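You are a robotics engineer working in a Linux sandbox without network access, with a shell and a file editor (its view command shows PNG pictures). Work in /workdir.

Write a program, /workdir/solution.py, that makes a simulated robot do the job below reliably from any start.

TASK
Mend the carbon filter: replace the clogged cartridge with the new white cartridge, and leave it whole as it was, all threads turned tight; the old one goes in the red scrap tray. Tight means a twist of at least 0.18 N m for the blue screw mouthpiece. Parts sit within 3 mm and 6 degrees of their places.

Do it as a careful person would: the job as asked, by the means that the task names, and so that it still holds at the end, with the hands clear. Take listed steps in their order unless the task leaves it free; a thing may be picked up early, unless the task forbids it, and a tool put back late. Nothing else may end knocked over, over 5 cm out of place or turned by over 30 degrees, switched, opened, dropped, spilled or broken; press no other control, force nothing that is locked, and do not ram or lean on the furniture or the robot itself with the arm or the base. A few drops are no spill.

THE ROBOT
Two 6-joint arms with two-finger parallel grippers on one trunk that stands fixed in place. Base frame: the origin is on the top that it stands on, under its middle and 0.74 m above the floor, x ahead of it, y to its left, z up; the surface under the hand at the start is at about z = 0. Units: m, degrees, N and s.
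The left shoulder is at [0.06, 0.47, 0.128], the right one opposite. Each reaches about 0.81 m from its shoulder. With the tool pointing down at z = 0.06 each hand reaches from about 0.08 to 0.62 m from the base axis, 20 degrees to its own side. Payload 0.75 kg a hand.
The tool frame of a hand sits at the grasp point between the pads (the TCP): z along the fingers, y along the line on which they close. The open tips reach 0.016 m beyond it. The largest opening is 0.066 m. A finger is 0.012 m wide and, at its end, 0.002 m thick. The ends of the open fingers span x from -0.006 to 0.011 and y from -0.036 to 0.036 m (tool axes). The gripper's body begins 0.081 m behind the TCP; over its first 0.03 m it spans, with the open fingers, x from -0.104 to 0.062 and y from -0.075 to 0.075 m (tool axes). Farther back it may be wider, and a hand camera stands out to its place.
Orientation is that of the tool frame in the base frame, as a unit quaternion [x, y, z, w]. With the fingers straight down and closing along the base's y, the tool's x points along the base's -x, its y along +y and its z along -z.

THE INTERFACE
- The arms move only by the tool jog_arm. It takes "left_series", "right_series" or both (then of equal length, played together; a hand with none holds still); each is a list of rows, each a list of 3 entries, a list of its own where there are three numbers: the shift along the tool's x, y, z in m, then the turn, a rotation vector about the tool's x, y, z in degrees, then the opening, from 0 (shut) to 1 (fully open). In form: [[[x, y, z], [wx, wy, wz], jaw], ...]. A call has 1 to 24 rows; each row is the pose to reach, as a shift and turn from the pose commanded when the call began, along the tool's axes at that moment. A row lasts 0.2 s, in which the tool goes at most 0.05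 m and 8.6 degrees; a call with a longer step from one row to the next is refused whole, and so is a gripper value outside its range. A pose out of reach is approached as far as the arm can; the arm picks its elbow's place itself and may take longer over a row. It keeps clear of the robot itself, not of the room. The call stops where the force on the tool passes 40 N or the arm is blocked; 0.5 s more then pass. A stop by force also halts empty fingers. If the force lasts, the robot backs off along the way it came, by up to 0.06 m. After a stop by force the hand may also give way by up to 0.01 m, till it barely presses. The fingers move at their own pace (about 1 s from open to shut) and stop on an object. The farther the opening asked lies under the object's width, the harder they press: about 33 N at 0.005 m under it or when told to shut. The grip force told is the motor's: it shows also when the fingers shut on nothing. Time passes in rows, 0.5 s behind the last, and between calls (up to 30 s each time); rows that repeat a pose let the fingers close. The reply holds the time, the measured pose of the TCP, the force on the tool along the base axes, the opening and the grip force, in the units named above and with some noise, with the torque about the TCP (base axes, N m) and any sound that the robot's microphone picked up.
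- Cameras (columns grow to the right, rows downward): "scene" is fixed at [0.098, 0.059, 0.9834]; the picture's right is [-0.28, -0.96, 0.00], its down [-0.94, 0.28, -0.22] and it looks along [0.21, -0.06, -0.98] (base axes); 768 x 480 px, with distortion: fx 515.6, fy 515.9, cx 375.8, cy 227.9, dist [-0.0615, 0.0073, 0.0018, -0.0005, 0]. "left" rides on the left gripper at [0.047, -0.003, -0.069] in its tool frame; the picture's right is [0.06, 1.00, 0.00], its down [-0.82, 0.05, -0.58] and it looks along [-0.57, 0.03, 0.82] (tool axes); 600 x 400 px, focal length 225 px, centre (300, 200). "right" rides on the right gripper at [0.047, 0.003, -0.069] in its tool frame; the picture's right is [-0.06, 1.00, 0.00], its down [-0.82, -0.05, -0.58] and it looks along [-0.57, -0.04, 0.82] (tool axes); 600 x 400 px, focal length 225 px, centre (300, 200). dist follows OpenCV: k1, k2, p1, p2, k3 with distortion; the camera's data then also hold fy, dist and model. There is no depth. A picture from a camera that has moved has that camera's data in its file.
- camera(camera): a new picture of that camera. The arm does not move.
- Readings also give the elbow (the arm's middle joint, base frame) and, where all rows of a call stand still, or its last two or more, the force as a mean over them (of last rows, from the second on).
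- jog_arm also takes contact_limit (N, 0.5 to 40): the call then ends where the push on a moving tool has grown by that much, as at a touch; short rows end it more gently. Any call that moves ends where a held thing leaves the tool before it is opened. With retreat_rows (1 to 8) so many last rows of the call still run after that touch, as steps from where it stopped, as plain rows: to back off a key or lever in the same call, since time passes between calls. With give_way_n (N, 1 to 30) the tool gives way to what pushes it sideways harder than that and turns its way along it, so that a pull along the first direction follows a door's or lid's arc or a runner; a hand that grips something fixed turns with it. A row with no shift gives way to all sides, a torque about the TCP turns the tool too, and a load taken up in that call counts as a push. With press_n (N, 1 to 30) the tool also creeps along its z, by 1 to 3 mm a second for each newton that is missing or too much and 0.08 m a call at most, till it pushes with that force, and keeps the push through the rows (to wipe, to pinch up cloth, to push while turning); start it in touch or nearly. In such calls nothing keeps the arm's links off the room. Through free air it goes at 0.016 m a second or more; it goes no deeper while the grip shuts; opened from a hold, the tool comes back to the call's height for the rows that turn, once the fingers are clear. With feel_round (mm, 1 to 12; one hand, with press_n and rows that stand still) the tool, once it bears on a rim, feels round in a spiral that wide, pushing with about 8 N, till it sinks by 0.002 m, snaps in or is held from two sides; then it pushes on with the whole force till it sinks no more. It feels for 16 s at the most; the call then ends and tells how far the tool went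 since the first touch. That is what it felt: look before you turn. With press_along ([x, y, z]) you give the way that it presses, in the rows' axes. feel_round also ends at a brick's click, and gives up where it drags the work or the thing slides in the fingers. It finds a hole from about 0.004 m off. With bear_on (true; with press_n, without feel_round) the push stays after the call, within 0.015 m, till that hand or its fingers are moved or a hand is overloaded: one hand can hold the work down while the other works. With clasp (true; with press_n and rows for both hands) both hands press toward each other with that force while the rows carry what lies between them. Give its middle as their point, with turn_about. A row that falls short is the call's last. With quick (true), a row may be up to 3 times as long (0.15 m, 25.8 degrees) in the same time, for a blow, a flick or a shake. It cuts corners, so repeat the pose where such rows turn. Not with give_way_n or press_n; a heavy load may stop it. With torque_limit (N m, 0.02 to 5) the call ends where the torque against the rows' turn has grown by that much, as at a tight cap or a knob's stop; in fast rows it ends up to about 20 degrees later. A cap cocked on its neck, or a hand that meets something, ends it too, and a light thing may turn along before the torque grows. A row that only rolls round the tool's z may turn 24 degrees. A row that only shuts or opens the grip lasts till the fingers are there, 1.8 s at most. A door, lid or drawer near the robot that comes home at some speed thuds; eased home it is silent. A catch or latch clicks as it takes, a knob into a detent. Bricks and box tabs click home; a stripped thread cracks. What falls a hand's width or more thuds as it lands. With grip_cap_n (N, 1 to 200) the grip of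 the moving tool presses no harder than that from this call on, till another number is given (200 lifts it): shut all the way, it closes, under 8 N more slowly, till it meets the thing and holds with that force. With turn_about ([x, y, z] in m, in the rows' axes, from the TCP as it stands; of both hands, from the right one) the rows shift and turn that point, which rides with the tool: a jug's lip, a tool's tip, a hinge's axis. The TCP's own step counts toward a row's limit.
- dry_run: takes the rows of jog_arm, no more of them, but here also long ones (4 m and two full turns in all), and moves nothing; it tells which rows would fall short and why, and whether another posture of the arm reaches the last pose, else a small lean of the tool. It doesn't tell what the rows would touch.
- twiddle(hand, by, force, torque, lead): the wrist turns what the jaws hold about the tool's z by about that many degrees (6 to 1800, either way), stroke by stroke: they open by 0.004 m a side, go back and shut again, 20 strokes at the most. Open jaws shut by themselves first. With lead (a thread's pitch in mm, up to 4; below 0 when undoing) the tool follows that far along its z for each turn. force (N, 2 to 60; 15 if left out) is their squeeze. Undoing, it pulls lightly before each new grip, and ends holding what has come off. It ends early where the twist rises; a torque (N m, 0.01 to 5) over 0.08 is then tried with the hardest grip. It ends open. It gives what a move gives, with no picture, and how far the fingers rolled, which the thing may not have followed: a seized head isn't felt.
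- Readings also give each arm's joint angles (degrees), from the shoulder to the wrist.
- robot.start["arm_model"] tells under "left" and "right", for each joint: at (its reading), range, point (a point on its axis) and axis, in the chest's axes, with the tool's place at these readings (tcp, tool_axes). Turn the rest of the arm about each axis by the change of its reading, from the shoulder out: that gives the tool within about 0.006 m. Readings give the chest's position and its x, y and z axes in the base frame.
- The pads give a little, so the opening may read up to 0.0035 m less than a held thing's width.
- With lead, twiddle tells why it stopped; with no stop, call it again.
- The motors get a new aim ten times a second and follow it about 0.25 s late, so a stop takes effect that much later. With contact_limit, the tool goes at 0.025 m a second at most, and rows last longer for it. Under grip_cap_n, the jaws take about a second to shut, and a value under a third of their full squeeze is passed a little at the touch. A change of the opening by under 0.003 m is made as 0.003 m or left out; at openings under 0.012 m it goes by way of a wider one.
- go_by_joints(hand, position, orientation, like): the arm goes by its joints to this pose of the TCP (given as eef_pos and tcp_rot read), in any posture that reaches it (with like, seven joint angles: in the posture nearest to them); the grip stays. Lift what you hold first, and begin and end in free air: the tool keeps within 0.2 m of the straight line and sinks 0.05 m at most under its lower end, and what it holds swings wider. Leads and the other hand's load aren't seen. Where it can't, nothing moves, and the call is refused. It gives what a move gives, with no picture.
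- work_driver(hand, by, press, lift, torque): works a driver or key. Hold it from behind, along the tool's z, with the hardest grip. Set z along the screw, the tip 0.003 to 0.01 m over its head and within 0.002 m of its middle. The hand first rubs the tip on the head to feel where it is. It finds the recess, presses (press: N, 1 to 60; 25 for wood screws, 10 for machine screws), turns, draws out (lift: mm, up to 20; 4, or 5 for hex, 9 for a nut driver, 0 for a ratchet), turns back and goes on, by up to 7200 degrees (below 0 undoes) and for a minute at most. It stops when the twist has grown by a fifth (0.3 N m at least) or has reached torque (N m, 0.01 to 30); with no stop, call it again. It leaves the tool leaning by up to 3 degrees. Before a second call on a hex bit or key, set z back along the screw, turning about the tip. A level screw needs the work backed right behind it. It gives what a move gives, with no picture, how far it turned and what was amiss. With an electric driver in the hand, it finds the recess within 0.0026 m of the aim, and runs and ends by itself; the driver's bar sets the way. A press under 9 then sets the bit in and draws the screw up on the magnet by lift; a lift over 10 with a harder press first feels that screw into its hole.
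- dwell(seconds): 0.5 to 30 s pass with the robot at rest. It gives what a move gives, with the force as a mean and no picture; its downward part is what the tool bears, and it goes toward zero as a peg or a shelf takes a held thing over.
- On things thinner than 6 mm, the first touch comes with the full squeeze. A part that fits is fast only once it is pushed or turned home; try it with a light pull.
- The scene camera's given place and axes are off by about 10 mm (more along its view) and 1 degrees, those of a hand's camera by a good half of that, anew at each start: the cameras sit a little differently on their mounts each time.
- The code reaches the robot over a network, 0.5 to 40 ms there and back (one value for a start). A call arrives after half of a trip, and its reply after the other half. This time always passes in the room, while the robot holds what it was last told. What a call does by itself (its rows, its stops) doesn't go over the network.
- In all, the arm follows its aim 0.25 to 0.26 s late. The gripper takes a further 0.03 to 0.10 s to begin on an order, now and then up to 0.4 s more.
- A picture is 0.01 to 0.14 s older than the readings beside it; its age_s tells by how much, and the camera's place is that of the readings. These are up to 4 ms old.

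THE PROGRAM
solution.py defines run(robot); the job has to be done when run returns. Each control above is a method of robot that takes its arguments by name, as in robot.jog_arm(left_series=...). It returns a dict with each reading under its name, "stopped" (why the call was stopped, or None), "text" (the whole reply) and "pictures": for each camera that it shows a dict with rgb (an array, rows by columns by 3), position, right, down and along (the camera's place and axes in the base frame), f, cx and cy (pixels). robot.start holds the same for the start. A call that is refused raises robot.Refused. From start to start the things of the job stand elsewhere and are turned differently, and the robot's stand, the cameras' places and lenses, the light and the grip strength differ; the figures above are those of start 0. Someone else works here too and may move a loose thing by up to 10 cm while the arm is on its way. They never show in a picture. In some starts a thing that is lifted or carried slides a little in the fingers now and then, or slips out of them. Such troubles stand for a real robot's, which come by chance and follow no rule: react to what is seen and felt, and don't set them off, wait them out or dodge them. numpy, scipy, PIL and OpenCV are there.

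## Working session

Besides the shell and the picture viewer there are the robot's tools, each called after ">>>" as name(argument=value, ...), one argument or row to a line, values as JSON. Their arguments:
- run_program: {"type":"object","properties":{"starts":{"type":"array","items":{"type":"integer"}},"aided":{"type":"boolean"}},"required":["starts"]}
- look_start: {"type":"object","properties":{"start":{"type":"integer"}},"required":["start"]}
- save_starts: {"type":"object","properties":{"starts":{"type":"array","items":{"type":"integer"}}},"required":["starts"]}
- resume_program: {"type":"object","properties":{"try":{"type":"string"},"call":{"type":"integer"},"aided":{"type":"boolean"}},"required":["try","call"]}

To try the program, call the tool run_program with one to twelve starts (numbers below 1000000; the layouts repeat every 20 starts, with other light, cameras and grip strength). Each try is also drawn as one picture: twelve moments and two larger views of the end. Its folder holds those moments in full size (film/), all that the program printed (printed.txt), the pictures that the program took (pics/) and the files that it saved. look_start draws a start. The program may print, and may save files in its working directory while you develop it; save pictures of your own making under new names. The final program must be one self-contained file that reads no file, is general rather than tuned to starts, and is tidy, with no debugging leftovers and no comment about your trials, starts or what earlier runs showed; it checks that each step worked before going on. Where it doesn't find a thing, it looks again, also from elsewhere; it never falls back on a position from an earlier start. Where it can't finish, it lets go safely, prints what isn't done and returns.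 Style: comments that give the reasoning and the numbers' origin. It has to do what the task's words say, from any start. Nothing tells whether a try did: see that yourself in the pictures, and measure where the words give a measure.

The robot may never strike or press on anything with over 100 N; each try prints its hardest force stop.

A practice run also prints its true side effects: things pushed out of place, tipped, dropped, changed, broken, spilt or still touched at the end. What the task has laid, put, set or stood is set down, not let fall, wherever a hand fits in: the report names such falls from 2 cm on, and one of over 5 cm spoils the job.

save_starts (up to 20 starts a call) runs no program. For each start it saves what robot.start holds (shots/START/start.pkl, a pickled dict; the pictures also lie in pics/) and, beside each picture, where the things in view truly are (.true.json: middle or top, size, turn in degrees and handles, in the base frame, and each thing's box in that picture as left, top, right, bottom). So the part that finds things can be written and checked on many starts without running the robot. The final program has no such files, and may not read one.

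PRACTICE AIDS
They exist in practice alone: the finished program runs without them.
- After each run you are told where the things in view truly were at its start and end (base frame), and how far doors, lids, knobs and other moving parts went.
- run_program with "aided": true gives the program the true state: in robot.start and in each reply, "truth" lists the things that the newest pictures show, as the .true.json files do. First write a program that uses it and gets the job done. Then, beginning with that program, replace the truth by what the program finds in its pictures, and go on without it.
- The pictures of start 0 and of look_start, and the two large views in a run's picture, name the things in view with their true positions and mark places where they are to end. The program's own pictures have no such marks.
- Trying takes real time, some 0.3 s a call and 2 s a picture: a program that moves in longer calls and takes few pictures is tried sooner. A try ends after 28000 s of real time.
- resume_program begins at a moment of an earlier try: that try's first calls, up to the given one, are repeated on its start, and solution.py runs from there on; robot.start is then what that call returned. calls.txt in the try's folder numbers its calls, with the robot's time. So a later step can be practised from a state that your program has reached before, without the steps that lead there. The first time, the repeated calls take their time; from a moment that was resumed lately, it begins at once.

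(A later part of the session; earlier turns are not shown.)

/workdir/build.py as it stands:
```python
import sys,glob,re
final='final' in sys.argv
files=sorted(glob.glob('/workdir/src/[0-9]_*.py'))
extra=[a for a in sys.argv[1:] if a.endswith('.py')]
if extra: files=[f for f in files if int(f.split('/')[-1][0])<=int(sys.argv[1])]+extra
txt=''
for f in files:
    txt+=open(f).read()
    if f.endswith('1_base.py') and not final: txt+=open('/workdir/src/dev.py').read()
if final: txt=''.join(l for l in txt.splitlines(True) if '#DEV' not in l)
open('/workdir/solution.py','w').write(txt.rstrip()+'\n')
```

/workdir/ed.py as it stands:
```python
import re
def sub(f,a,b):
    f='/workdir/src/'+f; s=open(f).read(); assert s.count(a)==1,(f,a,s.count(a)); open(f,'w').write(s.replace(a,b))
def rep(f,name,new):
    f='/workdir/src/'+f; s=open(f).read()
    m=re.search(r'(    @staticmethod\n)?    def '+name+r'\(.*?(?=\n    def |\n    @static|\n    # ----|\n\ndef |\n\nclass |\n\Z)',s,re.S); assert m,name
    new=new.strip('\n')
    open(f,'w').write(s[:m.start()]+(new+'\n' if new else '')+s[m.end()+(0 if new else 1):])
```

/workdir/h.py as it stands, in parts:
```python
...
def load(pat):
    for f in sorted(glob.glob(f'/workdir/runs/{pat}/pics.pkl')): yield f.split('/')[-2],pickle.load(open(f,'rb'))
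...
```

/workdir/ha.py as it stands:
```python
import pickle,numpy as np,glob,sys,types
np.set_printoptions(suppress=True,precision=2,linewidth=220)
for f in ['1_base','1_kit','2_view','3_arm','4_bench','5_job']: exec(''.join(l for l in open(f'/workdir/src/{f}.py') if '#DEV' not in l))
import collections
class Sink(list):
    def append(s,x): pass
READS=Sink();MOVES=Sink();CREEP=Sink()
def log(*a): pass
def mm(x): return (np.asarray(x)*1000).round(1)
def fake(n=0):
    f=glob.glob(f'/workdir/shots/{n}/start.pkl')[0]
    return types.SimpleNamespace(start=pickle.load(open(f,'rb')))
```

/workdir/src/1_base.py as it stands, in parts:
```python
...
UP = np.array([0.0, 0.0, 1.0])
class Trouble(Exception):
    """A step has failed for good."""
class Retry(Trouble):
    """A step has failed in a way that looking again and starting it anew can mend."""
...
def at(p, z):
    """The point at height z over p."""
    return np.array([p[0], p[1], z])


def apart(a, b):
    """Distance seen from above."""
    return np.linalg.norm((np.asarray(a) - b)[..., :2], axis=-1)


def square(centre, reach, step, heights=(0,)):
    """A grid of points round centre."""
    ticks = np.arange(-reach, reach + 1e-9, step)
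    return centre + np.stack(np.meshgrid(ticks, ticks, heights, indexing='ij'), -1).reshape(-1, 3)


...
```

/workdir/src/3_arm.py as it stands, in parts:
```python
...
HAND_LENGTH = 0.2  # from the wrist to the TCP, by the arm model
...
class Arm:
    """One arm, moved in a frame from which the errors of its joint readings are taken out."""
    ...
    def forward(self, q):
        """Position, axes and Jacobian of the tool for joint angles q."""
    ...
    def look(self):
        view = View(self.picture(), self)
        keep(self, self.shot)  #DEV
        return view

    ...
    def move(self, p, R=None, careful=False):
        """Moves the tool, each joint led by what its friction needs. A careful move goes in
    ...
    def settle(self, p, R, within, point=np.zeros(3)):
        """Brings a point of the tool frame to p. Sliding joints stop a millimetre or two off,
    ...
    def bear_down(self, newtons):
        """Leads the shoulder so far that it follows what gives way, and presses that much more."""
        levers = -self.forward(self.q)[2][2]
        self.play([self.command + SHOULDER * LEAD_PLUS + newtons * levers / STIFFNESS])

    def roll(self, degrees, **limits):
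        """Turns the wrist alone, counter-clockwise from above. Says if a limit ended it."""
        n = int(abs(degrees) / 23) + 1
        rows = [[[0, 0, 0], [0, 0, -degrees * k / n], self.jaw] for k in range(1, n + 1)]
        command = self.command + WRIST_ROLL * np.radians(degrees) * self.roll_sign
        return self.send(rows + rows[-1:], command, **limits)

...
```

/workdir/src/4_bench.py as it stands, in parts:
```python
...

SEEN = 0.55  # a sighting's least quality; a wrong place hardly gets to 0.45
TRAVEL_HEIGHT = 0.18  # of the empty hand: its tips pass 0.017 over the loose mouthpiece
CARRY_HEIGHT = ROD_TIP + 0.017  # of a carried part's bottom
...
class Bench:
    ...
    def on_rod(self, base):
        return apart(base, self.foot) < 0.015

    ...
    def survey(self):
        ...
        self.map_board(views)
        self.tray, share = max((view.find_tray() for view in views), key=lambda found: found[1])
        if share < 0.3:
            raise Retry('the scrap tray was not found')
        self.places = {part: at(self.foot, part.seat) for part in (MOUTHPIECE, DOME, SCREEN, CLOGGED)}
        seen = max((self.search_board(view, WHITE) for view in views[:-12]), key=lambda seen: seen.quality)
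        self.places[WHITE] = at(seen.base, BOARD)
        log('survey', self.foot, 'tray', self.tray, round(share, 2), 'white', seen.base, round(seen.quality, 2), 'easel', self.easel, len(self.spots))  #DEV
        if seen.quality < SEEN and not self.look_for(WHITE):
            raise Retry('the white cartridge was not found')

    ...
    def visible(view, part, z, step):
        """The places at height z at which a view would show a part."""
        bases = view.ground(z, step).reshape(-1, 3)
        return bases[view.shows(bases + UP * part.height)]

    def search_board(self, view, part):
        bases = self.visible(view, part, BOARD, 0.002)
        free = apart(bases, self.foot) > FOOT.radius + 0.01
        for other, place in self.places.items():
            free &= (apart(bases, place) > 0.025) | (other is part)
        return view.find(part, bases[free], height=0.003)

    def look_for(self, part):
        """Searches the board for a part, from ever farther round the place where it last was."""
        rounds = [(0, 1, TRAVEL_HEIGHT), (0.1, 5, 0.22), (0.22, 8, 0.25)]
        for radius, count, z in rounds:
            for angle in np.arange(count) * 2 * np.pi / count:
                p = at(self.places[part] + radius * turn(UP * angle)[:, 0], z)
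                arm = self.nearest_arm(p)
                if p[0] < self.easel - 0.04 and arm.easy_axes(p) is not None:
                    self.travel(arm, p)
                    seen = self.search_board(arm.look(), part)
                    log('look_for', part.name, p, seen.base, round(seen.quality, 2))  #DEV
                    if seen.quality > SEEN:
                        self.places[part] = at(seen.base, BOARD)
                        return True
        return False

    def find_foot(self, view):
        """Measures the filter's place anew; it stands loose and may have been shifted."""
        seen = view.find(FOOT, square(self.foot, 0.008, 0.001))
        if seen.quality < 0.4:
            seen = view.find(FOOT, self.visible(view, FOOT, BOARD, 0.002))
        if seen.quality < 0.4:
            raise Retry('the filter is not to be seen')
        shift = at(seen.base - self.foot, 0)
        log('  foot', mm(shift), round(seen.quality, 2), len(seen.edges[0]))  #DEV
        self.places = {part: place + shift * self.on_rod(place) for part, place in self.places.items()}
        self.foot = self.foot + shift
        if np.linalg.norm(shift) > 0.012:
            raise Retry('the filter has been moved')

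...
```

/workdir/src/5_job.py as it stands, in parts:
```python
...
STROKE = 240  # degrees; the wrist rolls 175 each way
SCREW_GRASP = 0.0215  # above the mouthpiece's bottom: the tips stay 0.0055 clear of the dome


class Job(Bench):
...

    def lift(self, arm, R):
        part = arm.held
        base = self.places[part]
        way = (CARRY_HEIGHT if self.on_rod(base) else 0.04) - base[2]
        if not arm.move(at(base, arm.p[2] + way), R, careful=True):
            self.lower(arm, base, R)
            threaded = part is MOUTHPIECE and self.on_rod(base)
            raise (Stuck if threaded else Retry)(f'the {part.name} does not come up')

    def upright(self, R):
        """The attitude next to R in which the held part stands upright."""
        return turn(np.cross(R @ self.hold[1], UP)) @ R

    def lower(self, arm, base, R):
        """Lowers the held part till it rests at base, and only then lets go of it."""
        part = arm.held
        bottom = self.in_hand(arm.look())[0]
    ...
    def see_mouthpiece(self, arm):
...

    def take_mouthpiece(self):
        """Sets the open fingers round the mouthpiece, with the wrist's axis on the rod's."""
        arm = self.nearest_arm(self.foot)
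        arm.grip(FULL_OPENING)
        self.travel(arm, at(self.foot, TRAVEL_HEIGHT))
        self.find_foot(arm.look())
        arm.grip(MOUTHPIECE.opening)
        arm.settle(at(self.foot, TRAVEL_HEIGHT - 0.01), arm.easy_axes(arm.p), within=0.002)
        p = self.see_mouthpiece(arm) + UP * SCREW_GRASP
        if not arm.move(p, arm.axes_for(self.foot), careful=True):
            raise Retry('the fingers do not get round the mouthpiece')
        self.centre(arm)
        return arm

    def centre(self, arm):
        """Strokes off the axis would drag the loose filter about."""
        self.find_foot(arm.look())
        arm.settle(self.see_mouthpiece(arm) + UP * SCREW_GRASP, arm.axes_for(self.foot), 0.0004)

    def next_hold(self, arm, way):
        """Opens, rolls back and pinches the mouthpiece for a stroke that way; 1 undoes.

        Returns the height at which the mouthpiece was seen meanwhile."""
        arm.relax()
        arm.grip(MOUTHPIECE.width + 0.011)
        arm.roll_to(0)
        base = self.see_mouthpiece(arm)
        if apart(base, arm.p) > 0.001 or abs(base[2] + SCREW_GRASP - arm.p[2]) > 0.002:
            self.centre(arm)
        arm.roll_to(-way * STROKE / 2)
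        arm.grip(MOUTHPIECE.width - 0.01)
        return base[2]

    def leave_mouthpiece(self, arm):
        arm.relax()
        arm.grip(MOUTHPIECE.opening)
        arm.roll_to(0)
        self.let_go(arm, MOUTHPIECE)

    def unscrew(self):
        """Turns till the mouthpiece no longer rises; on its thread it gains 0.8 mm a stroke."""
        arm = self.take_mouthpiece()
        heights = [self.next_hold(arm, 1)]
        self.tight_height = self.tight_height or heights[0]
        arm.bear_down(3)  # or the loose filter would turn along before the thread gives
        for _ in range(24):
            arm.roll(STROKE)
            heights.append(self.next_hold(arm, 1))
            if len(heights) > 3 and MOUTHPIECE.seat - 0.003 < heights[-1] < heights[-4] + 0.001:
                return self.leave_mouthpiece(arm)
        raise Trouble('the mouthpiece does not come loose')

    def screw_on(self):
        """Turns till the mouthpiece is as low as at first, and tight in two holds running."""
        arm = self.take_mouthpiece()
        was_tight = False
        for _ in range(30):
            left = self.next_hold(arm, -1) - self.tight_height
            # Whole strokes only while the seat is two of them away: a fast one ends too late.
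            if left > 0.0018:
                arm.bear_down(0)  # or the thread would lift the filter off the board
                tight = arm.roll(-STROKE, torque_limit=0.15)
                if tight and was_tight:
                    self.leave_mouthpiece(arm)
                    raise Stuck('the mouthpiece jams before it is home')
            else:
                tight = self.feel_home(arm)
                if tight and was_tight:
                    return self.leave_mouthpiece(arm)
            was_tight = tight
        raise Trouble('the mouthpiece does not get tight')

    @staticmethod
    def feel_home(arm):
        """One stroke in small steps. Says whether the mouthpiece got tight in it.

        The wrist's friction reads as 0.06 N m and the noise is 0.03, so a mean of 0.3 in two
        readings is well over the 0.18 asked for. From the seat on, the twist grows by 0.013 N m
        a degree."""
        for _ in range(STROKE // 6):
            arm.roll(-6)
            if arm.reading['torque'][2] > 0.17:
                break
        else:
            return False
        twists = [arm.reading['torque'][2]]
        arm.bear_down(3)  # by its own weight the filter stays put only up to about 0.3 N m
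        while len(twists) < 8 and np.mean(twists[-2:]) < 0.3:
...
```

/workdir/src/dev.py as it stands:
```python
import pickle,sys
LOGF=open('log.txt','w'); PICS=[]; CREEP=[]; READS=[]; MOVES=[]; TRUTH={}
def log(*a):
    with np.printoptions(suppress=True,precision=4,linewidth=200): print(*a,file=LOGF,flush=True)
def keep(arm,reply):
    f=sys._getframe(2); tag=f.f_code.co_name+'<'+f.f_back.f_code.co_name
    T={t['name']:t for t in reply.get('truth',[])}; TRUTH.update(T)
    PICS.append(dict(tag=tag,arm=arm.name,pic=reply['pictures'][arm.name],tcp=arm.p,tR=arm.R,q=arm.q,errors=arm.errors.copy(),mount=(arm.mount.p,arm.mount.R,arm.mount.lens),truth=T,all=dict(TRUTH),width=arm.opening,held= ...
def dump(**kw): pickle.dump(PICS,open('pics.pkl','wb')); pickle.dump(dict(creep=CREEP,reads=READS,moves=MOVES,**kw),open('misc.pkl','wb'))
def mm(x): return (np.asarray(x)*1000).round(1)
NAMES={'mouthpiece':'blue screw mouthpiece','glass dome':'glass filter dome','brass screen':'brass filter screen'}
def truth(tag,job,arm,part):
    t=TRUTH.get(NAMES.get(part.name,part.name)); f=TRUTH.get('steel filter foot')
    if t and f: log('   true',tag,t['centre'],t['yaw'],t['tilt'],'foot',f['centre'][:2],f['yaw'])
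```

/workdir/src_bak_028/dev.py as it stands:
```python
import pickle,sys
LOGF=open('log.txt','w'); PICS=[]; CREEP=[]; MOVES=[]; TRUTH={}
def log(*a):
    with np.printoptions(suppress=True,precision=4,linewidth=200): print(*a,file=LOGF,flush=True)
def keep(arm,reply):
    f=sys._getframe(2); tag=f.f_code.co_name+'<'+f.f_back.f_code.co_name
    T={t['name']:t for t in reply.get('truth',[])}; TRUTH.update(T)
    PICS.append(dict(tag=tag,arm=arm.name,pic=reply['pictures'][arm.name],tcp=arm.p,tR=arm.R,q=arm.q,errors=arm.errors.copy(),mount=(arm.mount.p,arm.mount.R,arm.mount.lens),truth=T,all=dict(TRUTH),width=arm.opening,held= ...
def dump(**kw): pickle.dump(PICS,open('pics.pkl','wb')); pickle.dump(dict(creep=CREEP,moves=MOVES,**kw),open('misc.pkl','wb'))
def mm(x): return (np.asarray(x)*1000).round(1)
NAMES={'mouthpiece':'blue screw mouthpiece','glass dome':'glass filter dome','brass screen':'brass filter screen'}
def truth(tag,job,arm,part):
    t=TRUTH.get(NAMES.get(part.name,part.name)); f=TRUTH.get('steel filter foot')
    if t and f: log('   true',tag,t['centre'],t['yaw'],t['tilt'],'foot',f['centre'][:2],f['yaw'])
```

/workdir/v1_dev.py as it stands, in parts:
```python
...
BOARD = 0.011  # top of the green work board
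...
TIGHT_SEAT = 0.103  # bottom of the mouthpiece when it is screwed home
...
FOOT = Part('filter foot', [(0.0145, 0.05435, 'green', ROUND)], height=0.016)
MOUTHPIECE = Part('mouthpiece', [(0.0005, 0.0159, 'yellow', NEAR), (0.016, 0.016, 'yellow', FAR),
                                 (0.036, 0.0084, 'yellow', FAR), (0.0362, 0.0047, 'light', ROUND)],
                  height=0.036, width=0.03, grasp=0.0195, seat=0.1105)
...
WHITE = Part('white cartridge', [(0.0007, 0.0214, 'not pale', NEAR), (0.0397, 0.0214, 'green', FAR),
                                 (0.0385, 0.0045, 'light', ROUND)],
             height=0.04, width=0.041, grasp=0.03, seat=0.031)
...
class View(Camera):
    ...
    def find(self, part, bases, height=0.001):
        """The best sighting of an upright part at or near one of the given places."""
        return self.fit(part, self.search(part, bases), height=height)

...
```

>>> run_program(
  starts=[42],
  aided=true,
)

```text
start 42: the program ran to its end; ended at 2899 s after 1038 calls; force stops 0; side effects: none; picture: runs/032_start42/film.png
truly, at the start (base frame, m): white cartridge middle [0.253, -0.219, 0.031], turned -56.0 degrees; glass filter dome middle [0.255, 0.002, 0.065], turned -90.0 degrees; blue screw mouthpiece middle [0.255, 0.002, 0.121], turned -90.0 degrees; scrap top [0.215, 0.237, 0.015], turned -90.0 degrees; filter leaflet middle [0.522, 0.002, 0.144], turned -90.0 degrees; steel filter foot middle [0.266, 0.002, 0.064], turned -90.0 degrees; red scrap tray middle [0.215, 0.237, 0.02], turned -90.0 degrees; green work board middle [0.365, 0.002, 0.006], turned -90.0 degrees
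truly, at the end (base frame, m): white cartridge middle [0.253, -0.219, 0.031], turned -56.0 degrees; glass filter dome middle [0.255, 0.002, 0.065], turned -90.0 degrees; blue screw mouthpiece middle [0.255, 0.002, 0.121], turned -90.0 degrees; scrap top [0.215, 0.237, 0.015], turned -90.0 degrees; steel filter foot middle [0.266, 0.002, 0.064], turned -90.0 degrees; green work board middle [0.365, 0.002, 0.006], turned -90.0 degrees; filter leaflet middle [0.522, 0.002, 0.144], turned -90.0 degrees; red scrap tray middle [0.215, 0.237, 0.02], turned -90.0 degrees
```

```bash
cd /workdir && python3 build.py; cat runs/032*/log.txt
```

```text
x.04 [0.1626 0.1141 0.2013] [-0.0032  0.0417 -0.0239]
x.14 [ 5.6812 -0.3009  1.4469] [-0.0047  0.0478  0.0037]
wy.04 [ 0.3597  0.3685 -0.8971] [-0.046   3.5152  0.0036]
wy-.004 [-0. -0. -0.] [-0.001   0.0059 -0.0028]
roll [-1.0507 -0.3821 -0.3743] [0.2113 0.3819 0.2016]
roll [0.0975 0.8365 0.7076] [-0.2239 -0.3266 -0.2087]
roll [ 0.3756 -0.713   0.0253] [0.1684 0.0678 0.1784]
roll [-0.3309 -0.0077 -0.4248] [-0.2546 -0.019   0.311 ]
z [ 0.0592 -0.3049  0.4044] [-0.004  -0.0079 -0.0234]
z [-0.1699  1.1912 -0.6102] [-0.0094 -0.0081 -0.0673]
z [ 0.029  -0.943   0.1996] [ 0.0045 -0.0071  0.0453]
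z [ 0.1645  0.1983 -0.7897] [ 0.0009 -0.0103 -0.0126]
```

```bash
cd /workdir && cat > t21.py <<'EOF'
from ha import *
arms={a:Arm(fake(2),a) for a in ('left','right')}
def efforts(arm,q,rd):
    p,R,J=arm.forward(q); w=p-HAND_LENGTH*R[:,2]
    Jw=(J[:3]+np.cross(J[3:].T,w-p).T)[:,:3]
    return -Jw.T@rd['mean force'],Jw
SETS=[]
for run in ('030_start51','030_start54'):
  for a in ('left','right'):
    R=pickle.load(open(f'runs/{run}/misc.pkl','rb'))['reads']; D=[]; cmd=None; sag=np.zeros(6)
    for r in R:
        if r[0]!=a: continue
        if len(r)>8: cmd=r[8]
        if 'mean force' in r[4] and cmd is not None and r[5].split('<')[1 if len(r)>8 else 0] in('relax','settle'):
            e,Jw=efforts(arms[a],r[2],r[4]); D.append(((cmd-r[2])[:3]-e/np.array([120,120,140]),Jw,r[6][:3],r[2]))
    SETS.append(D)
def ev(name,step):
    E=[];B=[]
    for D in SETS:
        st={}; last=None; since=9
        for obs,Jw,sag,q in D:
            since=0 if last is None or np.abs(q-last)[:3].max()>0.15 else since+1; last=q
            E.append(obs-step(st,obs,Jw,sag,since)); B.append(since<3)
    E=np.degrees(E);B=np.array(B); print(name.ljust(22),'steady',np.sqrt((E[~B]**2).mean(0)).round(3),'after move',np.sqrt((E[B]**2).mean(0)).round(3),B.sum())
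ev('zero',lambda st,obs,Jw,sag,s:0*sag)
ev('current',lambda st,obs,Jw,sag,s:sag)
for g in (.15,.3,.5):
    def f(st,obs,Jw,sag,s):
        x=st.get('x',np.zeros(3)); st['x']=x+g*(obs-x); return x
    ev(f'joint {g}',f)
for g,gs in ((.1,0),(.2,0),(.1,.3),(.2,.3),(.3,.2)):
    def f(st,obs,Jw,sag,s):
        t=st.get('t',np.zeros(3)); x=st.get('x',0); pred=np.linalg.solve(Jw,t)+[0,x,0]; e=obs-pred
        st['t']=t+g*Jw@e; st['x']=x+gs*(e[1]+0.5*e[2]); return pred
    ev(f'cart {g} {gs}',f)
EOF
python3 t21.py
```

```text
zero                   steady [0.12 0.45 0.58] after move [0.24 0.34 0.59] 280
current                steady [0.11 0.33 0.51] after move [0.17 0.35 0.56] 280
joint 0.15             steady [0.1  0.28 0.49] after move [0.2  0.33 0.57] 280
joint 0.3              steady [0.1  0.28 0.5 ] after move [0.19 0.33 0.58] 280
joint 0.5              steady [0.1  0.29 0.53] after move [0.2  0.33 0.61] 280
cart 0.1 0             steady [0.1  0.3  0.51] after move [0.2  0.36 0.61] 280
cart 0.2 0             steady [0.1  0.28 0.5 ] after move [0.19 0.36 0.62] 280
cart 0.1 0.3           steady [0.1  0.31 0.5 ] after move [0.2  0.36 0.6 ] 280
cart 0.2 0.3           steady [0.1 0.3 0.5] after move [0.19 0.36 0.61] 280
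cart 0.3 0.2           steady [0.1  0.3  0.51] after move [0.19 0.36 0.62] 280
```

```bash
cd /workdir && grep -h "^survey" runs/02[5-9]*/log.txt runs/030*/log.txt | sed 's/.*tray//; s/  */ /g' | cut -c1-120 | awk '{$1=$2=$3=""; print}' | sed 's/\[[^]]*\]//g' | tr '\n' ';'; python3 - <<'EOF'
import sys; sys.path.insert(0,'/workdir')
from ed import *
f='5_job.py'
sub(f,'''SCREW_GRASP = 0.0215  # above the mouthpiece's bottom: the tips stay 0.0055 clear of the dome
''','')
sub(f,'''    def take_mouthpiece(self):''','''    @staticmethod
    def screw_grasp(base):
        """The pads cover most of the mouthpiece's skirt, and the tips clear the dome by 0.0055."""
        return at(base, min(base[2] + 0.0215, TIGHT_SEAT + 0.025))

    def take_mouthpiece(self):''')
sub(f,"p = self.see_mouthpiece(arm) + UP * SCREW_GRASP","p = self.screw_grasp(self.see_mouthpiece(arm))")
sub(f,"arm.settle(self.see_mouthpiece(arm) + UP * SCREW_GRASP, arm","arm.settle(self.screw_grasp(self.see_mouthpiece(arm)), arm")
sub(f,"abs(base[2] + SCREW_GRASP - arm.p[2]) > 0.002:","abs(self.screw_grasp(base)[2] - arm.p[2]) > 0.0022:")
sub(f,'''    def leave_mouthpiece(self, arm):''','''    @staticmethod
    def stroke(arm, way):
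        """A fast stroke; says whether a rising twist cut it short. Without a light push the hand
        would lift the filter by the thread, and that would then turn along."""
        arm.bear_down(0)
        return arm.roll(way * STROKE, torque_limit=0.15)

    def leave_mouthpiece(self, arm):''')
rep(f,'unscrew','''
    def unscrew(self):
        """Turns till the mouthpiece no longer rises; its thread lifts it by 0.8 mm a stroke,
        and by 7.5 mm in all."""
        arm = self.take_mouthpiece()
        heights = [self.next_hold(arm, 1)]
        self.tight_height = self.tight_height or heights[0]
        for _ in range(30):
            if heights[-1] < self.tight_height + 0.0005:
                # Pressed to the board, the filter stays put till the thread gives.
                arm.bear_down(3)
                arm.roll(STROKE / 2)
            else:
                self.stroke(arm, 1)
            heights.append(self.next_hold(arm, 1))
            if self.tight_height + 0.0065 < heights[-1] < min(heights[-3:]) + 0.0006 and len(heights) > 2:
                return self.leave_mouthpiece(arm)
        raise Trouble('the mouthpiece does not come loose')
''')
sub(f,'''                arm.bear_down(0)  # or the thread would lift the filter off the board
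                tight = arm.roll(-STROKE, torque_limit=0.15)
''','''                tight = self.stroke(arm, -1)
''')
rep(f,'lift','''
    def lift(self, arm, R):
        part = arm.held
        base = self.places[part]
        way = (CARRY_HEIGHT if self.on_rod(base) else 0.04) - base[2]
        free = arm.move(at(base, arm.p[2] + way), R, careful=True)
        threaded = part is MOUTHPIECE and self.on_rod(base)
        if free and threaded:  # the whole filter is light enough to come along
            places = square(self.foot, 0.004, 0.001, np.arange(0, 0.021, 0.005))
            seen = arm.look().find(FOOT, places, height=0.005)
            log('  lifted foot', mm(seen.base - self.foot), round(seen.quality, 2))  #DEV
            free = seen.base[2] < BOARD + 0.008
        if not free:
            self.lower(arm, base, R)
            raise (Stuck if threaded else Retry)(f'the {part.name} does not come up')
''')
f='4_bench.py'
sub(f,'''        if seen.quality < 0.4:
            seen = view.find(FOOT, self.visible(view, FOOT, BOARD, 0.002))
        if seen.quality < 0.4:
            raise Retry('the filter is not to be seen')
''','''        # What stands on the foot hides up to 0.6 of its rim; a wrong place gets 0.25 at most.
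        if seen.quality < 0.3:
            seen = view.find(FOOT, self.visible(view, FOOT, BOARD, 0.002))
            if seen.quality < 0.4:
                raise Retry('the filter is not to be seen')
''')
sub(f,'''        free = apart(bases, self.foot) > FOOT.radius + 0.01
''','''        free = (apart(bases, self.foot) > FOOT.radius + 0.01) & (bases[:, 0] < self.easel)
''')
sub(f,"if seen.quality < SEEN and not self.look_for(WHITE)","if seen.quality < FOUND and not self.look_for(WHITE)")
sub(f,'''                    if seen.quality > SEEN:
                        self.places''','''                    if seen.quality > FOUND:
                        self.places''')
sub(f,"SEEN = 0.55  # a sighting's least quality; a wrong place hardly gets to 0.45\n","# A sighting's least quality where the part is expected, and where the whole board is searched.\nSEEN, FOUND = 0.55, 0.7\n")
EOF
python3 build.py
```

```text
   ] 0.95 white  1.0 easel 0.4723443345569965 1160;   ] 0.98 white  0.81 easel 0.5321494775570994 1149;   ] 0.95 white  0.96 easel 0.4275183463875331 1232;   ] 0.95 white  1.0 easel 0.5237072025283861 1206;   ] 0.95 white  0.67 easel 0.4190697957653976 1319;   ] 0.99 white  1.0 easel 0.5268433274128188 1223;   ] 0.96 white  0.96 easel 0.479546416293717 1186;   ] 0.98 white  1.0 easel 0.42694358060979065 1224;   ] 0.98 white  0.84 easel 0.4790485215259001 1205;   ] 0.99 white  1.0 easel 0.5236728522481962 1210;   ] 0.99 white  0.97 easel 0.5267314569371457 1215;   ] 0.99 white  1.0 easel 0.529303945558413 1200;   ] 0.99 white  0.97 easel 0.5274182939039843 1217;
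```

>>> run_program(
  starts=[51,71,45,46,47,48,49,50],
  aided=true,
)

```text
start 51: the program ran to its end; ended at 2980 s after 1802 calls; force stops 0; side effects: none; picture: runs/033_start51/film.png
truly, at the start (base frame, m): white cartridge middle [0.412, -0.191, 0.031], turned 82.0 degrees; glass filter dome middle [0.355, 0.002, 0.065], turned -90.0 degrees; blue screw mouthpiece middle [0.355, 0.002, 0.121], turned -90.0 degrees; scrap top [0.315, 0.237, 0.015], turned -90.0 degrees; steel filter foot middle [0.366, 0.002, 0.064], turned -90.0 degrees; green work board middle [0.465, 0.002, 0.006], turned -90.0 degrees; red scrap tray middle [0.315, 0.237, 0.02], turned -90.0 degrees; filter leaflet middle [0.622, 0.002, 0.144], turned -90.0 degrees
truly, at the end (base frame, m): glass filter dome middle [0.353, 0.007, 0.065], turned -87.0 degrees; blue screw mouthpiece middle [0.353, 0.007, 0.121], turned -15.0 degrees; clogged cartridge middle [0.315, 0.235, 0.035], turned -79.0 degrees; scrap top [0.315, 0.237, 0.015], turned -90.0 degrees; red scrap tray middle [0.315, 0.237, 0.02], turned -90.0 degrees; steel filter foot middle [0.364, 0.007, 0.064], turned -91.0 degrees; green work board middle [0.465, 0.002, 0.006], turned -90.0 degrees; filter leaflet middle [0.622, 0.002, 0.144], turned -90.0 degrees
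The mouthpiece missed the rod.
The filter is mended.

start 71: the program ran to its end; ended at 2742 s after 1680 calls; force stops 0; side effects: none; picture: runs/033_start71/film.png
truly, at the start (base frame, m): white cartridge middle [0.412, -0.191, 0.031], turned 82.0 degrees; glass filter dome middle [0.355, 0.002, 0.065], turned -90.0 degrees; blue screw mouthpiece middle [0.355, 0.002, 0.121], turned -90.0 degrees; scrap top [0.315, 0.237, 0.015], turned -90.0 degrees; red scrap tray middle [0.315, 0.237, 0.02], turned -90.0 degrees; steel filter foot middle [0.366, 0.002, 0.064], turned -90.0 degrees; green work board middle [0.465, 0.002, 0.006], turned -90.0 degrees; filter leaflet middle [0.622, 0.002, 0.144], turned -90.0 degrees
truly, at the end (base frame, m): glass filter dome middle [0.352, 0.006, 0.065], turned -88.0 degrees; blue screw mouthpiece middle [0.353, 0.006, 0.121], turned -123.0 degrees; clogged cartridge middle [0.315, 0.238, 0.035], turned -71.0 degrees; scrap top [0.315, 0.237, 0.015], turned -90.0 degrees; red scrap tray middle [0.315, 0.237, 0.02], turned -90.0 degrees; steel filter foot middle [0.364, 0.006, 0.064], turned -90.0 degrees; green work board middle [0.465, 0.002, 0.006], turned -90.0 degrees; filter leaflet middle [0.622, 0.002, 0.144], turned -90.0 degrees
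The white cartridge missed the rod.
Starting a step anew: the brass screen is not where it was.
The filter is mended.
Starting a step anew: a move of the left arm was refused: row 1 steps farther than a row can; nothing moved.

start 45: the program ran to its end; ended at 2529 s after 1681 calls; force stops 0; side effects: none; picture: runs/033_start45/film.png
truly, at the start (base frame, m): white cartridge middle [0.269, -0.242, 0.031], turned -90.0 degrees; glass filter dome middle [0.305, 0.052, 0.065], turned -90.0 degrees; blue screw mouthpiece middle [0.305, 0.052, 0.121], turned -90.0 degrees; scrap top [0.265, 0.287, 0.015], turned -90.0 degrees; steel filter foot middle [0.316, 0.052, 0.064], turned -90.0 degrees; red scrap tray middle [0.265, 0.287, 0.02], turned -90.0 degrees; green work board middle [0.415, 0.052, 0.006], turned -90.0 degrees; filter leaflet middle [0.572, 0.052, 0.144], turned -90.0 degrees
truly, at the end (base frame, m): glass filter dome middle [0.304, 0.056, 0.065], turned -88.0 degrees; blue screw mouthpiece middle [0.304, 0.056, 0.121], turned -124.0 degrees; clogged cartridge middle [0.266, 0.284, 0.035], turned -68.0 degrees; scrap top [0.265, 0.287, 0.015], turned -90.0 degrees; red scrap tray middle [0.265, 0.287, 0.02], turned -90.0 degrees; steel filter foot middle [0.315, 0.056, 0.064], turned -87.0 degrees; filter leaflet middle [0.572, 0.052, 0.144], turned -90.0 degrees; green work board middle [0.415, 0.052, 0.006], turned -90.0 degrees
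Starting a step anew: the glass dome is not in the fingers.
The white cartridge missed the rod.
Starting a step anew: a place is out of reach of the right arm.
Starting a step anew: the glass dome is not in the fingers.
The filter is mended.

start 46: the program ran to its end; ended at 1535 s after 1174 calls; force stops 0; side effects: none; picture: runs/033_start46/film.png
truly, at the start (base frame, m): white cartridge middle [0.242, -0.232, 0.031], turned -80.0 degrees; glass filter dome middle [0.305, -0.048, 0.065], turned -90.0 degrees; blue screw mouthpiece middle [0.305, -0.048, 0.121], turned -90.0 degrees; scrap top [0.265, 0.187, 0.015], turned -90.0 degrees; steel filter foot middle [0.316, -0.048, 0.064], turned -90.0 degrees; red scrap tray middle [0.265, 0.187, 0.02], turned -90.0 degrees; green work board middle [0.415, -0.048, 0.006], turned -90.0 degrees; filter leaflet middle [0.572, -0.048, 0.144], turned -90.0 degrees
truly, at the end (base frame, m): white cartridge middle [0.304, -0.044, 0.051], turned -81.0 degrees; brass filter screen middle [0.304, -0.043, 0.079], turned -92.0 degrees; glass filter dome middle [0.305, -0.043, 0.065], turned -96.0 degrees; blue screw mouthpiece middle [0.304, -0.043, 0.121], turned -2.0 degrees; clogged cartridge middle [0.266, 0.183, 0.035], turned -79.0 degrees; scrap top [0.265, 0.187, 0.015], turned -90.0 degrees; red scrap tray middle [0.265, 0.187, 0.02], turned -90.0 degrees; filter leaflet middle [0.572, -0.048, 0.144], turned -90.0 degrees; steel filter foot middle [0.315, -0.044, 0.064], turned -95.0 degrees; green work board middle [0.415, -0.048, 0.006], turned -90.0 degrees
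The filter is mended.

start 47: the program ran to its end; ended at 1721 s after 1229 calls; force stops 0; side effects: none; picture: runs/033_start47/film.png
truly, at the start (base frame, m): white cartridge middle [0.221, -0.285, 0.031], turned 12.0 degrees; glass filter dome middle [0.255, 0.002, 0.065], turned -90.0 degrees; blue screw mouthpiece middle [0.255, 0.002, 0.121], turned -90.0 degrees; scrap top [0.215, 0.237, 0.015], turned -90.0 degrees; red scrap tray middle [0.215, 0.237, 0.02], turned -90.0 degrees; steel filter foot middle [0.266, 0.002, 0.064], turned -90.0 degrees; filter leaflet middle [0.522, 0.002, 0.144], turned -90.0 degrees; green work board middle [0.365, 0.002, 0.006], turned -90.0 degrees
truly, at the end (base frame, m): glass filter dome middle [0.259, 0.004, 0.065], turned -14.0 degrees; blue screw mouthpiece middle [0.258, 0.004, 0.121], turned -61.0 degrees; clogged cartridge middle [0.215, 0.234, 0.035], turned -78.0 degrees; scrap top [0.215, 0.237, 0.015], turned -90.0 degrees; red scrap tray middle [0.215, 0.237, 0.02], turned -90.0 degrees; filter leaflet middle [0.522, 0.002, 0.144], turned -90.0 degrees; green work board middle [0.365, 0.002, 0.006], turned -90.0 degrees; steel filter foot middle [0.269, 0.003, 0.064], turned -95.0 degrees
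Starting a step anew: the glass dome is not where it was.
The filter is mended.

start 48: the program ran to its end; ended at 2183 s after 1427 calls; force stops 0; side effects: none; picture: runs/033_start48/film.png
truly, at the start (base frame, m): white cartridge middle [0.193, -0.253, 0.031], turned -125.0 degrees; glass filter dome middle [0.305, -0.048, 0.065], turned -90.0 degrees; blue screw mouthpiece middle [0.305, -0.048, 0.121], turned -90.0 degrees; scrap top [0.265, 0.187, 0.015], turned -90.0 degrees; red scrap tray middle [0.265, 0.187, 0.02], turned -90.0 degrees; steel filter foot middle [0.316, -0.048, 0.064], turned -90.0 degrees; green work board middle [0.415, -0.048, 0.006], turned -90.0 degrees; filter leaflet middle [0.572, -0.048, 0.144], turned -90.0 degrees
truly, at the end (base frame, m): white cartridge middle [0.304, -0.046, 0.051], turned -127.0 degrees; brass filter screen middle [0.304, -0.046, 0.079], turned -102.0 degrees; glass filter dome middle [0.305, -0.045, 0.065], turned -96.0 degrees; blue screw mouthpiece middle [0.304, -0.046, 0.121], turned -140.0 degrees; clogged cartridge middle [0.268, 0.186, 0.035], turned -74.0 degrees; scrap top [0.265, 0.187, 0.015], turned -90.0 degrees; red scrap tray middle [0.265, 0.187, 0.02], turned -90.0 degrees; steel filter foot middle [0.315, -0.046, 0.064], turned -95.0 degrees; filter leaflet middle [0.572, -0.048, 0.144], turned -90.0 degrees; green work board middle [0.415, -0.048, 0.006], turned -90.0 degrees
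The filter is mended.

start 49: the program ran to its end; ended at 1415 s after 1085 calls; force stops 0; side effects: none; picture: runs/033_start49/film.png
truly, at the start (base frame, m): white cartridge middle [0.142, -0.22, 0.031], turned -33.0 degrees; glass filter dome middle [0.255, 0.002, 0.065], turned -90.0 degrees; blue screw mouthpiece middle [0.255, 0.002, 0.121], turned -90.0 degrees; scrap top [0.215, 0.237, 0.015], turned -90.0 degrees; red scrap tray middle [0.215, 0.237, 0.02], turned -90.0 degrees; steel filter foot middle [0.266, 0.002, 0.064], turned -90.0 degrees; filter leaflet middle [0.522, 0.002, 0.144], turned -90.0 degrees; green work board middle [0.365, 0.002, 0.006], turned -90.0 degrees
truly, at the end (base frame, m): glass filter dome middle [0.255, 0.001, 0.065], turned -92.0 degrees; blue screw mouthpiece middle [0.255, 0.002, 0.121], turned -147.0 degrees; clogged cartridge middle [0.217, 0.235, 0.035], turned -73.0 degrees; scrap top [0.215, 0.237, 0.015], turned -90.0 degrees; red scrap tray middle [0.215, 0.237, 0.02], turned -90.0 degrees; filter leaflet middle [0.522, 0.002, 0.144], turned -90.0 degrees; green work board middle [0.365, 0.002, 0.006], turned -90.0 degrees; steel filter foot middle [0.266, 0.002, 0.064], turned -90.0 degrees
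The filter is mended.

start 50: the program ran to its end; ended at 1857 s after 1279 calls; force stops 0; side effects: none; picture: runs/033_start50/film.png
truly, at the start (base frame, m): white cartridge middle [0.37, -0.15, 0.031], turned 99.0 degrees; glass filter dome middle [0.355, 0.052, 0.065], turned -90.0 degrees; blue screw mouthpiece middle [0.355, 0.052, 0.121], turned -90.0 degrees; scrap top [0.315, 0.287, 0.015], turned -90.0 degrees; steel filter foot middle [0.366, 0.052, 0.064], turned -90.0 degrees; red scrap tray middle [0.315, 0.287, 0.02], turned -90.0 degrees; green work board middle [0.465, 0.052, 0.006], turned -90.0 degrees; filter leaflet middle [0.622, 0.052, 0.144], turned -90.0 degrees
truly, at the end (base frame, m): glass filter dome middle [0.357, 0.051, 0.065], turned -94.0 degrees; blue screw mouthpiece middle [0.358, 0.051, 0.121], turned -13.0 degrees; clogged cartridge middle [0.317, 0.285, 0.035], turned -71.0 degrees; scrap top [0.315, 0.287, 0.015], turned -90.0 degrees; red scrap tray middle [0.315, 0.287, 0.02], turned -90.0 degrees; steel filter foot middle [0.369, 0.051, 0.064], turned -93.0 degrees; green work board middle [0.465, 0.052, 0.006], turned -90.0 degrees; filter leaflet middle [0.622, 0.052, 0.144], turned -90.0 degrees
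The filter is mended.
```

```bash
cd /workdir && python3 rep.py 033; grep -h "lifted foot" runs/033*/log.txt | tr -s ' ' | cut -c13- | tr '\n' ';'
```

```text
033_start45 legs 11 creeps 154 entered [-0.  -9.3 -7.  -4.7 -5.3] [0.21 0.25 0.3  0.29 0.37] [0.32] filled 24.0
       RETRY the glass dome is not in the fingers [(603.2, ([0.2997, 0.0556, 0.1383])), (70.5, ([ 0.3767, -0.3239, 0.2545]))]
       look_for glass dome [ 0.2997 -0.1644 0.25 ] [ 0.4664 -0.0957 0.0098] 0.25
        hand white cartridge 0.19 0.65 SLID [-4.4 -0.1 7.3] [ 5.4 0. -0.6]
       RETRY a place is out of reach of the right arm [(1057.6, ([0.3801, 0.3291, 0.2424])), (1356.3, ([0.2975, 0.0508, 0.1755]))]
        hand white cartridge 0.56 0.69 SLID [ 3.4 0.3 -2.3] [-2.4 -0.4 0.2]
       RETRY the glass dome is not in the fingers [(1838.2, ([0.3191, 0.1872, 0.191 ])), (1734.6, ([ 0.3771, -0.3305, 0.2473]))]
       look_for glass dome [0.3191 0.1872 0.18 ] [0.3273 0.2003 0.0109] 0.94
033_start46 legs 8 creeps 60 entered [ -9.6 -12.7  -7.8  -5.7] [0.26 0.34] [0.39] filled 26.1
        hand white cartridge 0.56 0.7 SLID [-1.1 -0.1 6.1] [-2.4 -0. 0. ]
033_start47 legs 9 creeps 79 entered [ -5.2  -6.1 -10.9  -5.4] [0.2  0.24 0.34 0.38] [0.39] filled 27.5
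       RETRY the glass dome is not where it was [(1184.8, ([0.1985, 0.1124, 0.116 ])), (1017.1, ([ 0.3791, -0.3301, 0.252 ]))]
       look_for glass dome [0.1978 0.112 0.18 ] [0.1463 0.0835 0.0114] 0.95
033_start48 legs 8 creeps 129 entered [-8.2 -8.9 -4.1 -6.1] [0.2  0.23 0.25 0.28 0.33] [0.42] filled 44.7
033_start49 legs 8 creeps 50 entered [-6.4 -4.5 -8.8 -6.2] [0.18 0.24 0.29 0.34] [0.38] filled 49.0
033_start50 legs 9 creeps 94 entered [-8.3 -8.  -8.2 -5.2] [0.23 0.27 0.29 0.38] [0.37] filled 24.8
033_start51 legs 8 creeps 223 entered [ -6.1 -10.3  -5.1   1.5  -4.7] [0.2  0.21 0.29 0.33] [0.38] filled 22.9
033_start71 legs 9 creeps 197 entered [ -2.6 -10.4  -8.1  -6.5  -5.1] [0.21 0.29 0.26 0.18 0.18 0.25 0.34 0.31] [0.37] filled 26.4
       RETRY the brass screen is not where it was [(1155.3, ([0.3808, 0.3293, 0.2468])), (1642.7, ([ 0.2474, -0.0812, 0.0544]))]
       look_for brass screen [ 0.2496 -0.0784 0.18 ] [ 0.276 -0.1703 0.0092] 1.0
       RETRY a move of the left arm was refused: row 1 steps farther than a row can; nothing moved [(2730.4, ([0.3514, 0.0051, 0.1955])), (1872.2, ([ 0.3697, -0.3328, 0.2471]))]
entered 35 xy 50/90/100 [0.8 1.3 2.3] z [-12.7 -10.   -6.2  -4.3   1.5] q 
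foot 281 xy 50/90/100 [0.4 1.3 3.8] z [0. 0. 0. 0. 0.] q [35. 42. 57.]
lower 70 xy 50/90/100 [0.9 1.6 3.5] z [-1.4 -0.7  0.   1.1  4.5] q 
place 98 xy 50/90/100 [ 0.4  1.6 19.1] z [-2.  -1.  -0.3  0.4  0.9] q [ 0.  79.8 97.5]
settle n [ 2.  8. 14.] angle [0.4 0.8 3. ]
 [ 0.1 -0.3 -0.8] 0.62; [-0.1 0.1 -0.3] 0.55; [ 0.1 -0. -1. ] 0.43; [-0.2 0.5 -2. ] 0.51; [-0.1 -0.3 -0.6] 0.51; [-0.2 0. 0.2] 0.43; [ 0.5 -0.8 -0.6] 0.5; [-0.4 0.2 -0.2] 0.67;
```

```bash
cd /workdir && ls -l --time-style=+%H:%M runs/033*/log.txt runs/030*/log.txt | awk '{printf "%s ", $6}'; echo; for s in 45 46; do grep -A75 "BRING white cartridge on" runs/033_start$s/log.txt | grep -E "hand white|entered|held white|lower white|true aim" | head -19 | sed 's/white cartridge//; s/  */ /g' | cut -c1-80; echo; done; python3 - <<'EOF'
import pickle
for s in (45,46):
    P=pickle.load(open(f'/workdir/runs/033_start{s}/pics.pkl','rb'))
    for i,p in enumerate(P):
        if p['held']=='white cartridge' and 'white cartridge' in p['truth']:
            t=p['truth']['white cartridge']; print(s,i,p['tag'][:8],((t['centre']-p['tcp'])*1000).round().astype(int),t['tilt'],end=' | ')
    print()
EOF
```

```text
13:16 12:53 15:08 14:49 14:50 15:03 14:43 14:53 15:19 15:10 
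 held 0.0402 0.83 [-1.9 0.6 -1.2] [-2.1 0.6 29.2]
 hand 0.88 0.88 [ 0.4 0.1 -0.1] [-0.5 -0. 0.1]
 hand 0.19 0.65 SLID [-4.4 -0.1 7.3] [ 5.4 0. -0.6]
 hand 0.66 0.66 [ 0. 0.1 -0.1] [ 0. -0.1 -0. ]
 hand 0.64 0.64 [-0.1 -0. -0.1] [ 0.2 0. -0. ]
 true aim [0.302, 0.051, 0.142] -70.0 5 foot [0.316, 0.056] -86.0
 hand 0.67 0.67 [-0.1 0. -0.1] [ 0.2 -0. -0. ]
 entered [ 0.5 0.9 -0. ]
 hand 0.56 0.69 SLID [ 3.4 0.3 -2.3] [-2.4 -0.4 0.2]
 hand 0.85 0.85 [-0.3 -0. -0.1] [ 0.5 -0. -0.1]
 lower [ 0.9 0.3 -0.7]
 held 0.0402 0.81 [ 1. -0.1 -0.3] [ 1.2 0.2 30.3]
 hand 0.74 0.74 [ 0.3 -0. 0.1] [-0.5 -0. 0.1]
 hand 0.68 0.68 [ 0.2 -0.1 0.1] [-0.3 -0.1 0.1]
 hand 0.59 0.6 [-0. -0. 0.3] [-0.2 -0.1 0. ]
 hand 0.6 0.6 [ 0.1 -0.1 0.1] [-0.3 -0. 0.1]
 true aim [0.304, 0.056, 0.14] -40.0 0 foot [0.316, 0.056] -86.0
 hand 0.62 0.64 [-0.4 0. 0.6] [-0.1 -0.2 0. ]
 entered [ 0.2 0.3 -9.3]

 held 0.0401 0.81 [-0.4 1.2 0.1] [ 0. 1.5 31.3]
 hand 0.81 0.81 [ 0.2 -0. 0.1] [-0.5 0.2 0. ]
 hand 0.56 0.7 SLID [-1.1 -0.1 6.1] [-2.4 -0. 0. ]
 hand 0.69 0.69 [-0.1 0.1 0.1] [ 0.2 -0.1 -0. ]
 hand 0.69 0.69 [-0.2 0.1 0.2] [ 0.1 -0.1 -0. ]
 hand 0.68 0.68 [-0.1 0. 0.1] [ 0. -0. -0.]
 true aim [0.304, -0.049, 0.142] -75.0 4 foot [0.316, -0.048] -90.0
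 hand 0.69 0.69 [-0.1 0. -0.1] [ 0.2 0. -0. ]
 entered [ 1.9 1.3 -9.6]
 hand 0.69 0.69 [-0.1 -0.1 -0.1] [ 0.2 0.1 -0. ]
 hand 0.49 0.48 [ 2.2 0.1 -2.6] [ 1.7 -0.6 -0. ]
 lower [ 0.3 -0.5 1.7]
 true aim [0.305, -0.048, 0.124] -87.0 0 foot [0.316, -0.048] -90.0
 entered brass screen [ -0.4 -0.2 -12.7]
 true aim [0.306, -0.048, 0.084] -90.0 0 foot [0.316, -0.048] -90.0
 entered glass dome [ 0.1 -1. -7.8]

45 89 grasp<br [ 0 -1 -9] 0 | 45 90 thread_o [ 1 -1 -9] 1 | 45 91 hole<thr [  5  -1 -15] 2 | 45 92 hole<thr [  4   0 -14] 3 | 45 93 hole<thr [  5   1 -14] 5 | 45 94 hole<thr [  5   0 -15] 4 | 45 95 lower<se [  4  -2 -14] 2 | 45 96 lower<se [  3  -2 -13] 1 | 45 100 grasp<br [  3  -2 -10] 0 | 45 101 thread_o [  3  -1 -10] 0 | 45 102 hole<thr [  4  -1 -11] 0 | 45 103 hole<thr [  4  -1 -11] 0 | 45 104 hole<thr [  4  -1 -10] 0 | 45 105 hole<thr [  4  -1 -11] 1 | 45 106 lower<th [  4  -1 -11] 1 | 45 107 lower<th [  5  -2 -11] 0 | 45 108 lower<th [  5  -1 -11] 0 | 
46 69 grasp<br [  5   3 -11] 0 | 46 70 thread_o [  4   3 -11] 0 | 46 71 hole<thr [  6   2 -15] 5 | 46 72 hole<thr [  7   2 -15] 4 | 46 73 hole<thr [  6   2 -15] 5 | 46 74 hole<thr [  6   2 -15] 4 | 46 75 hole<thr [  6   2 -15] 6 | 46 76 lower<th [  6   2 -15] 6 | 46 77 lower<th [  6   2 -14] 2 | 
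```

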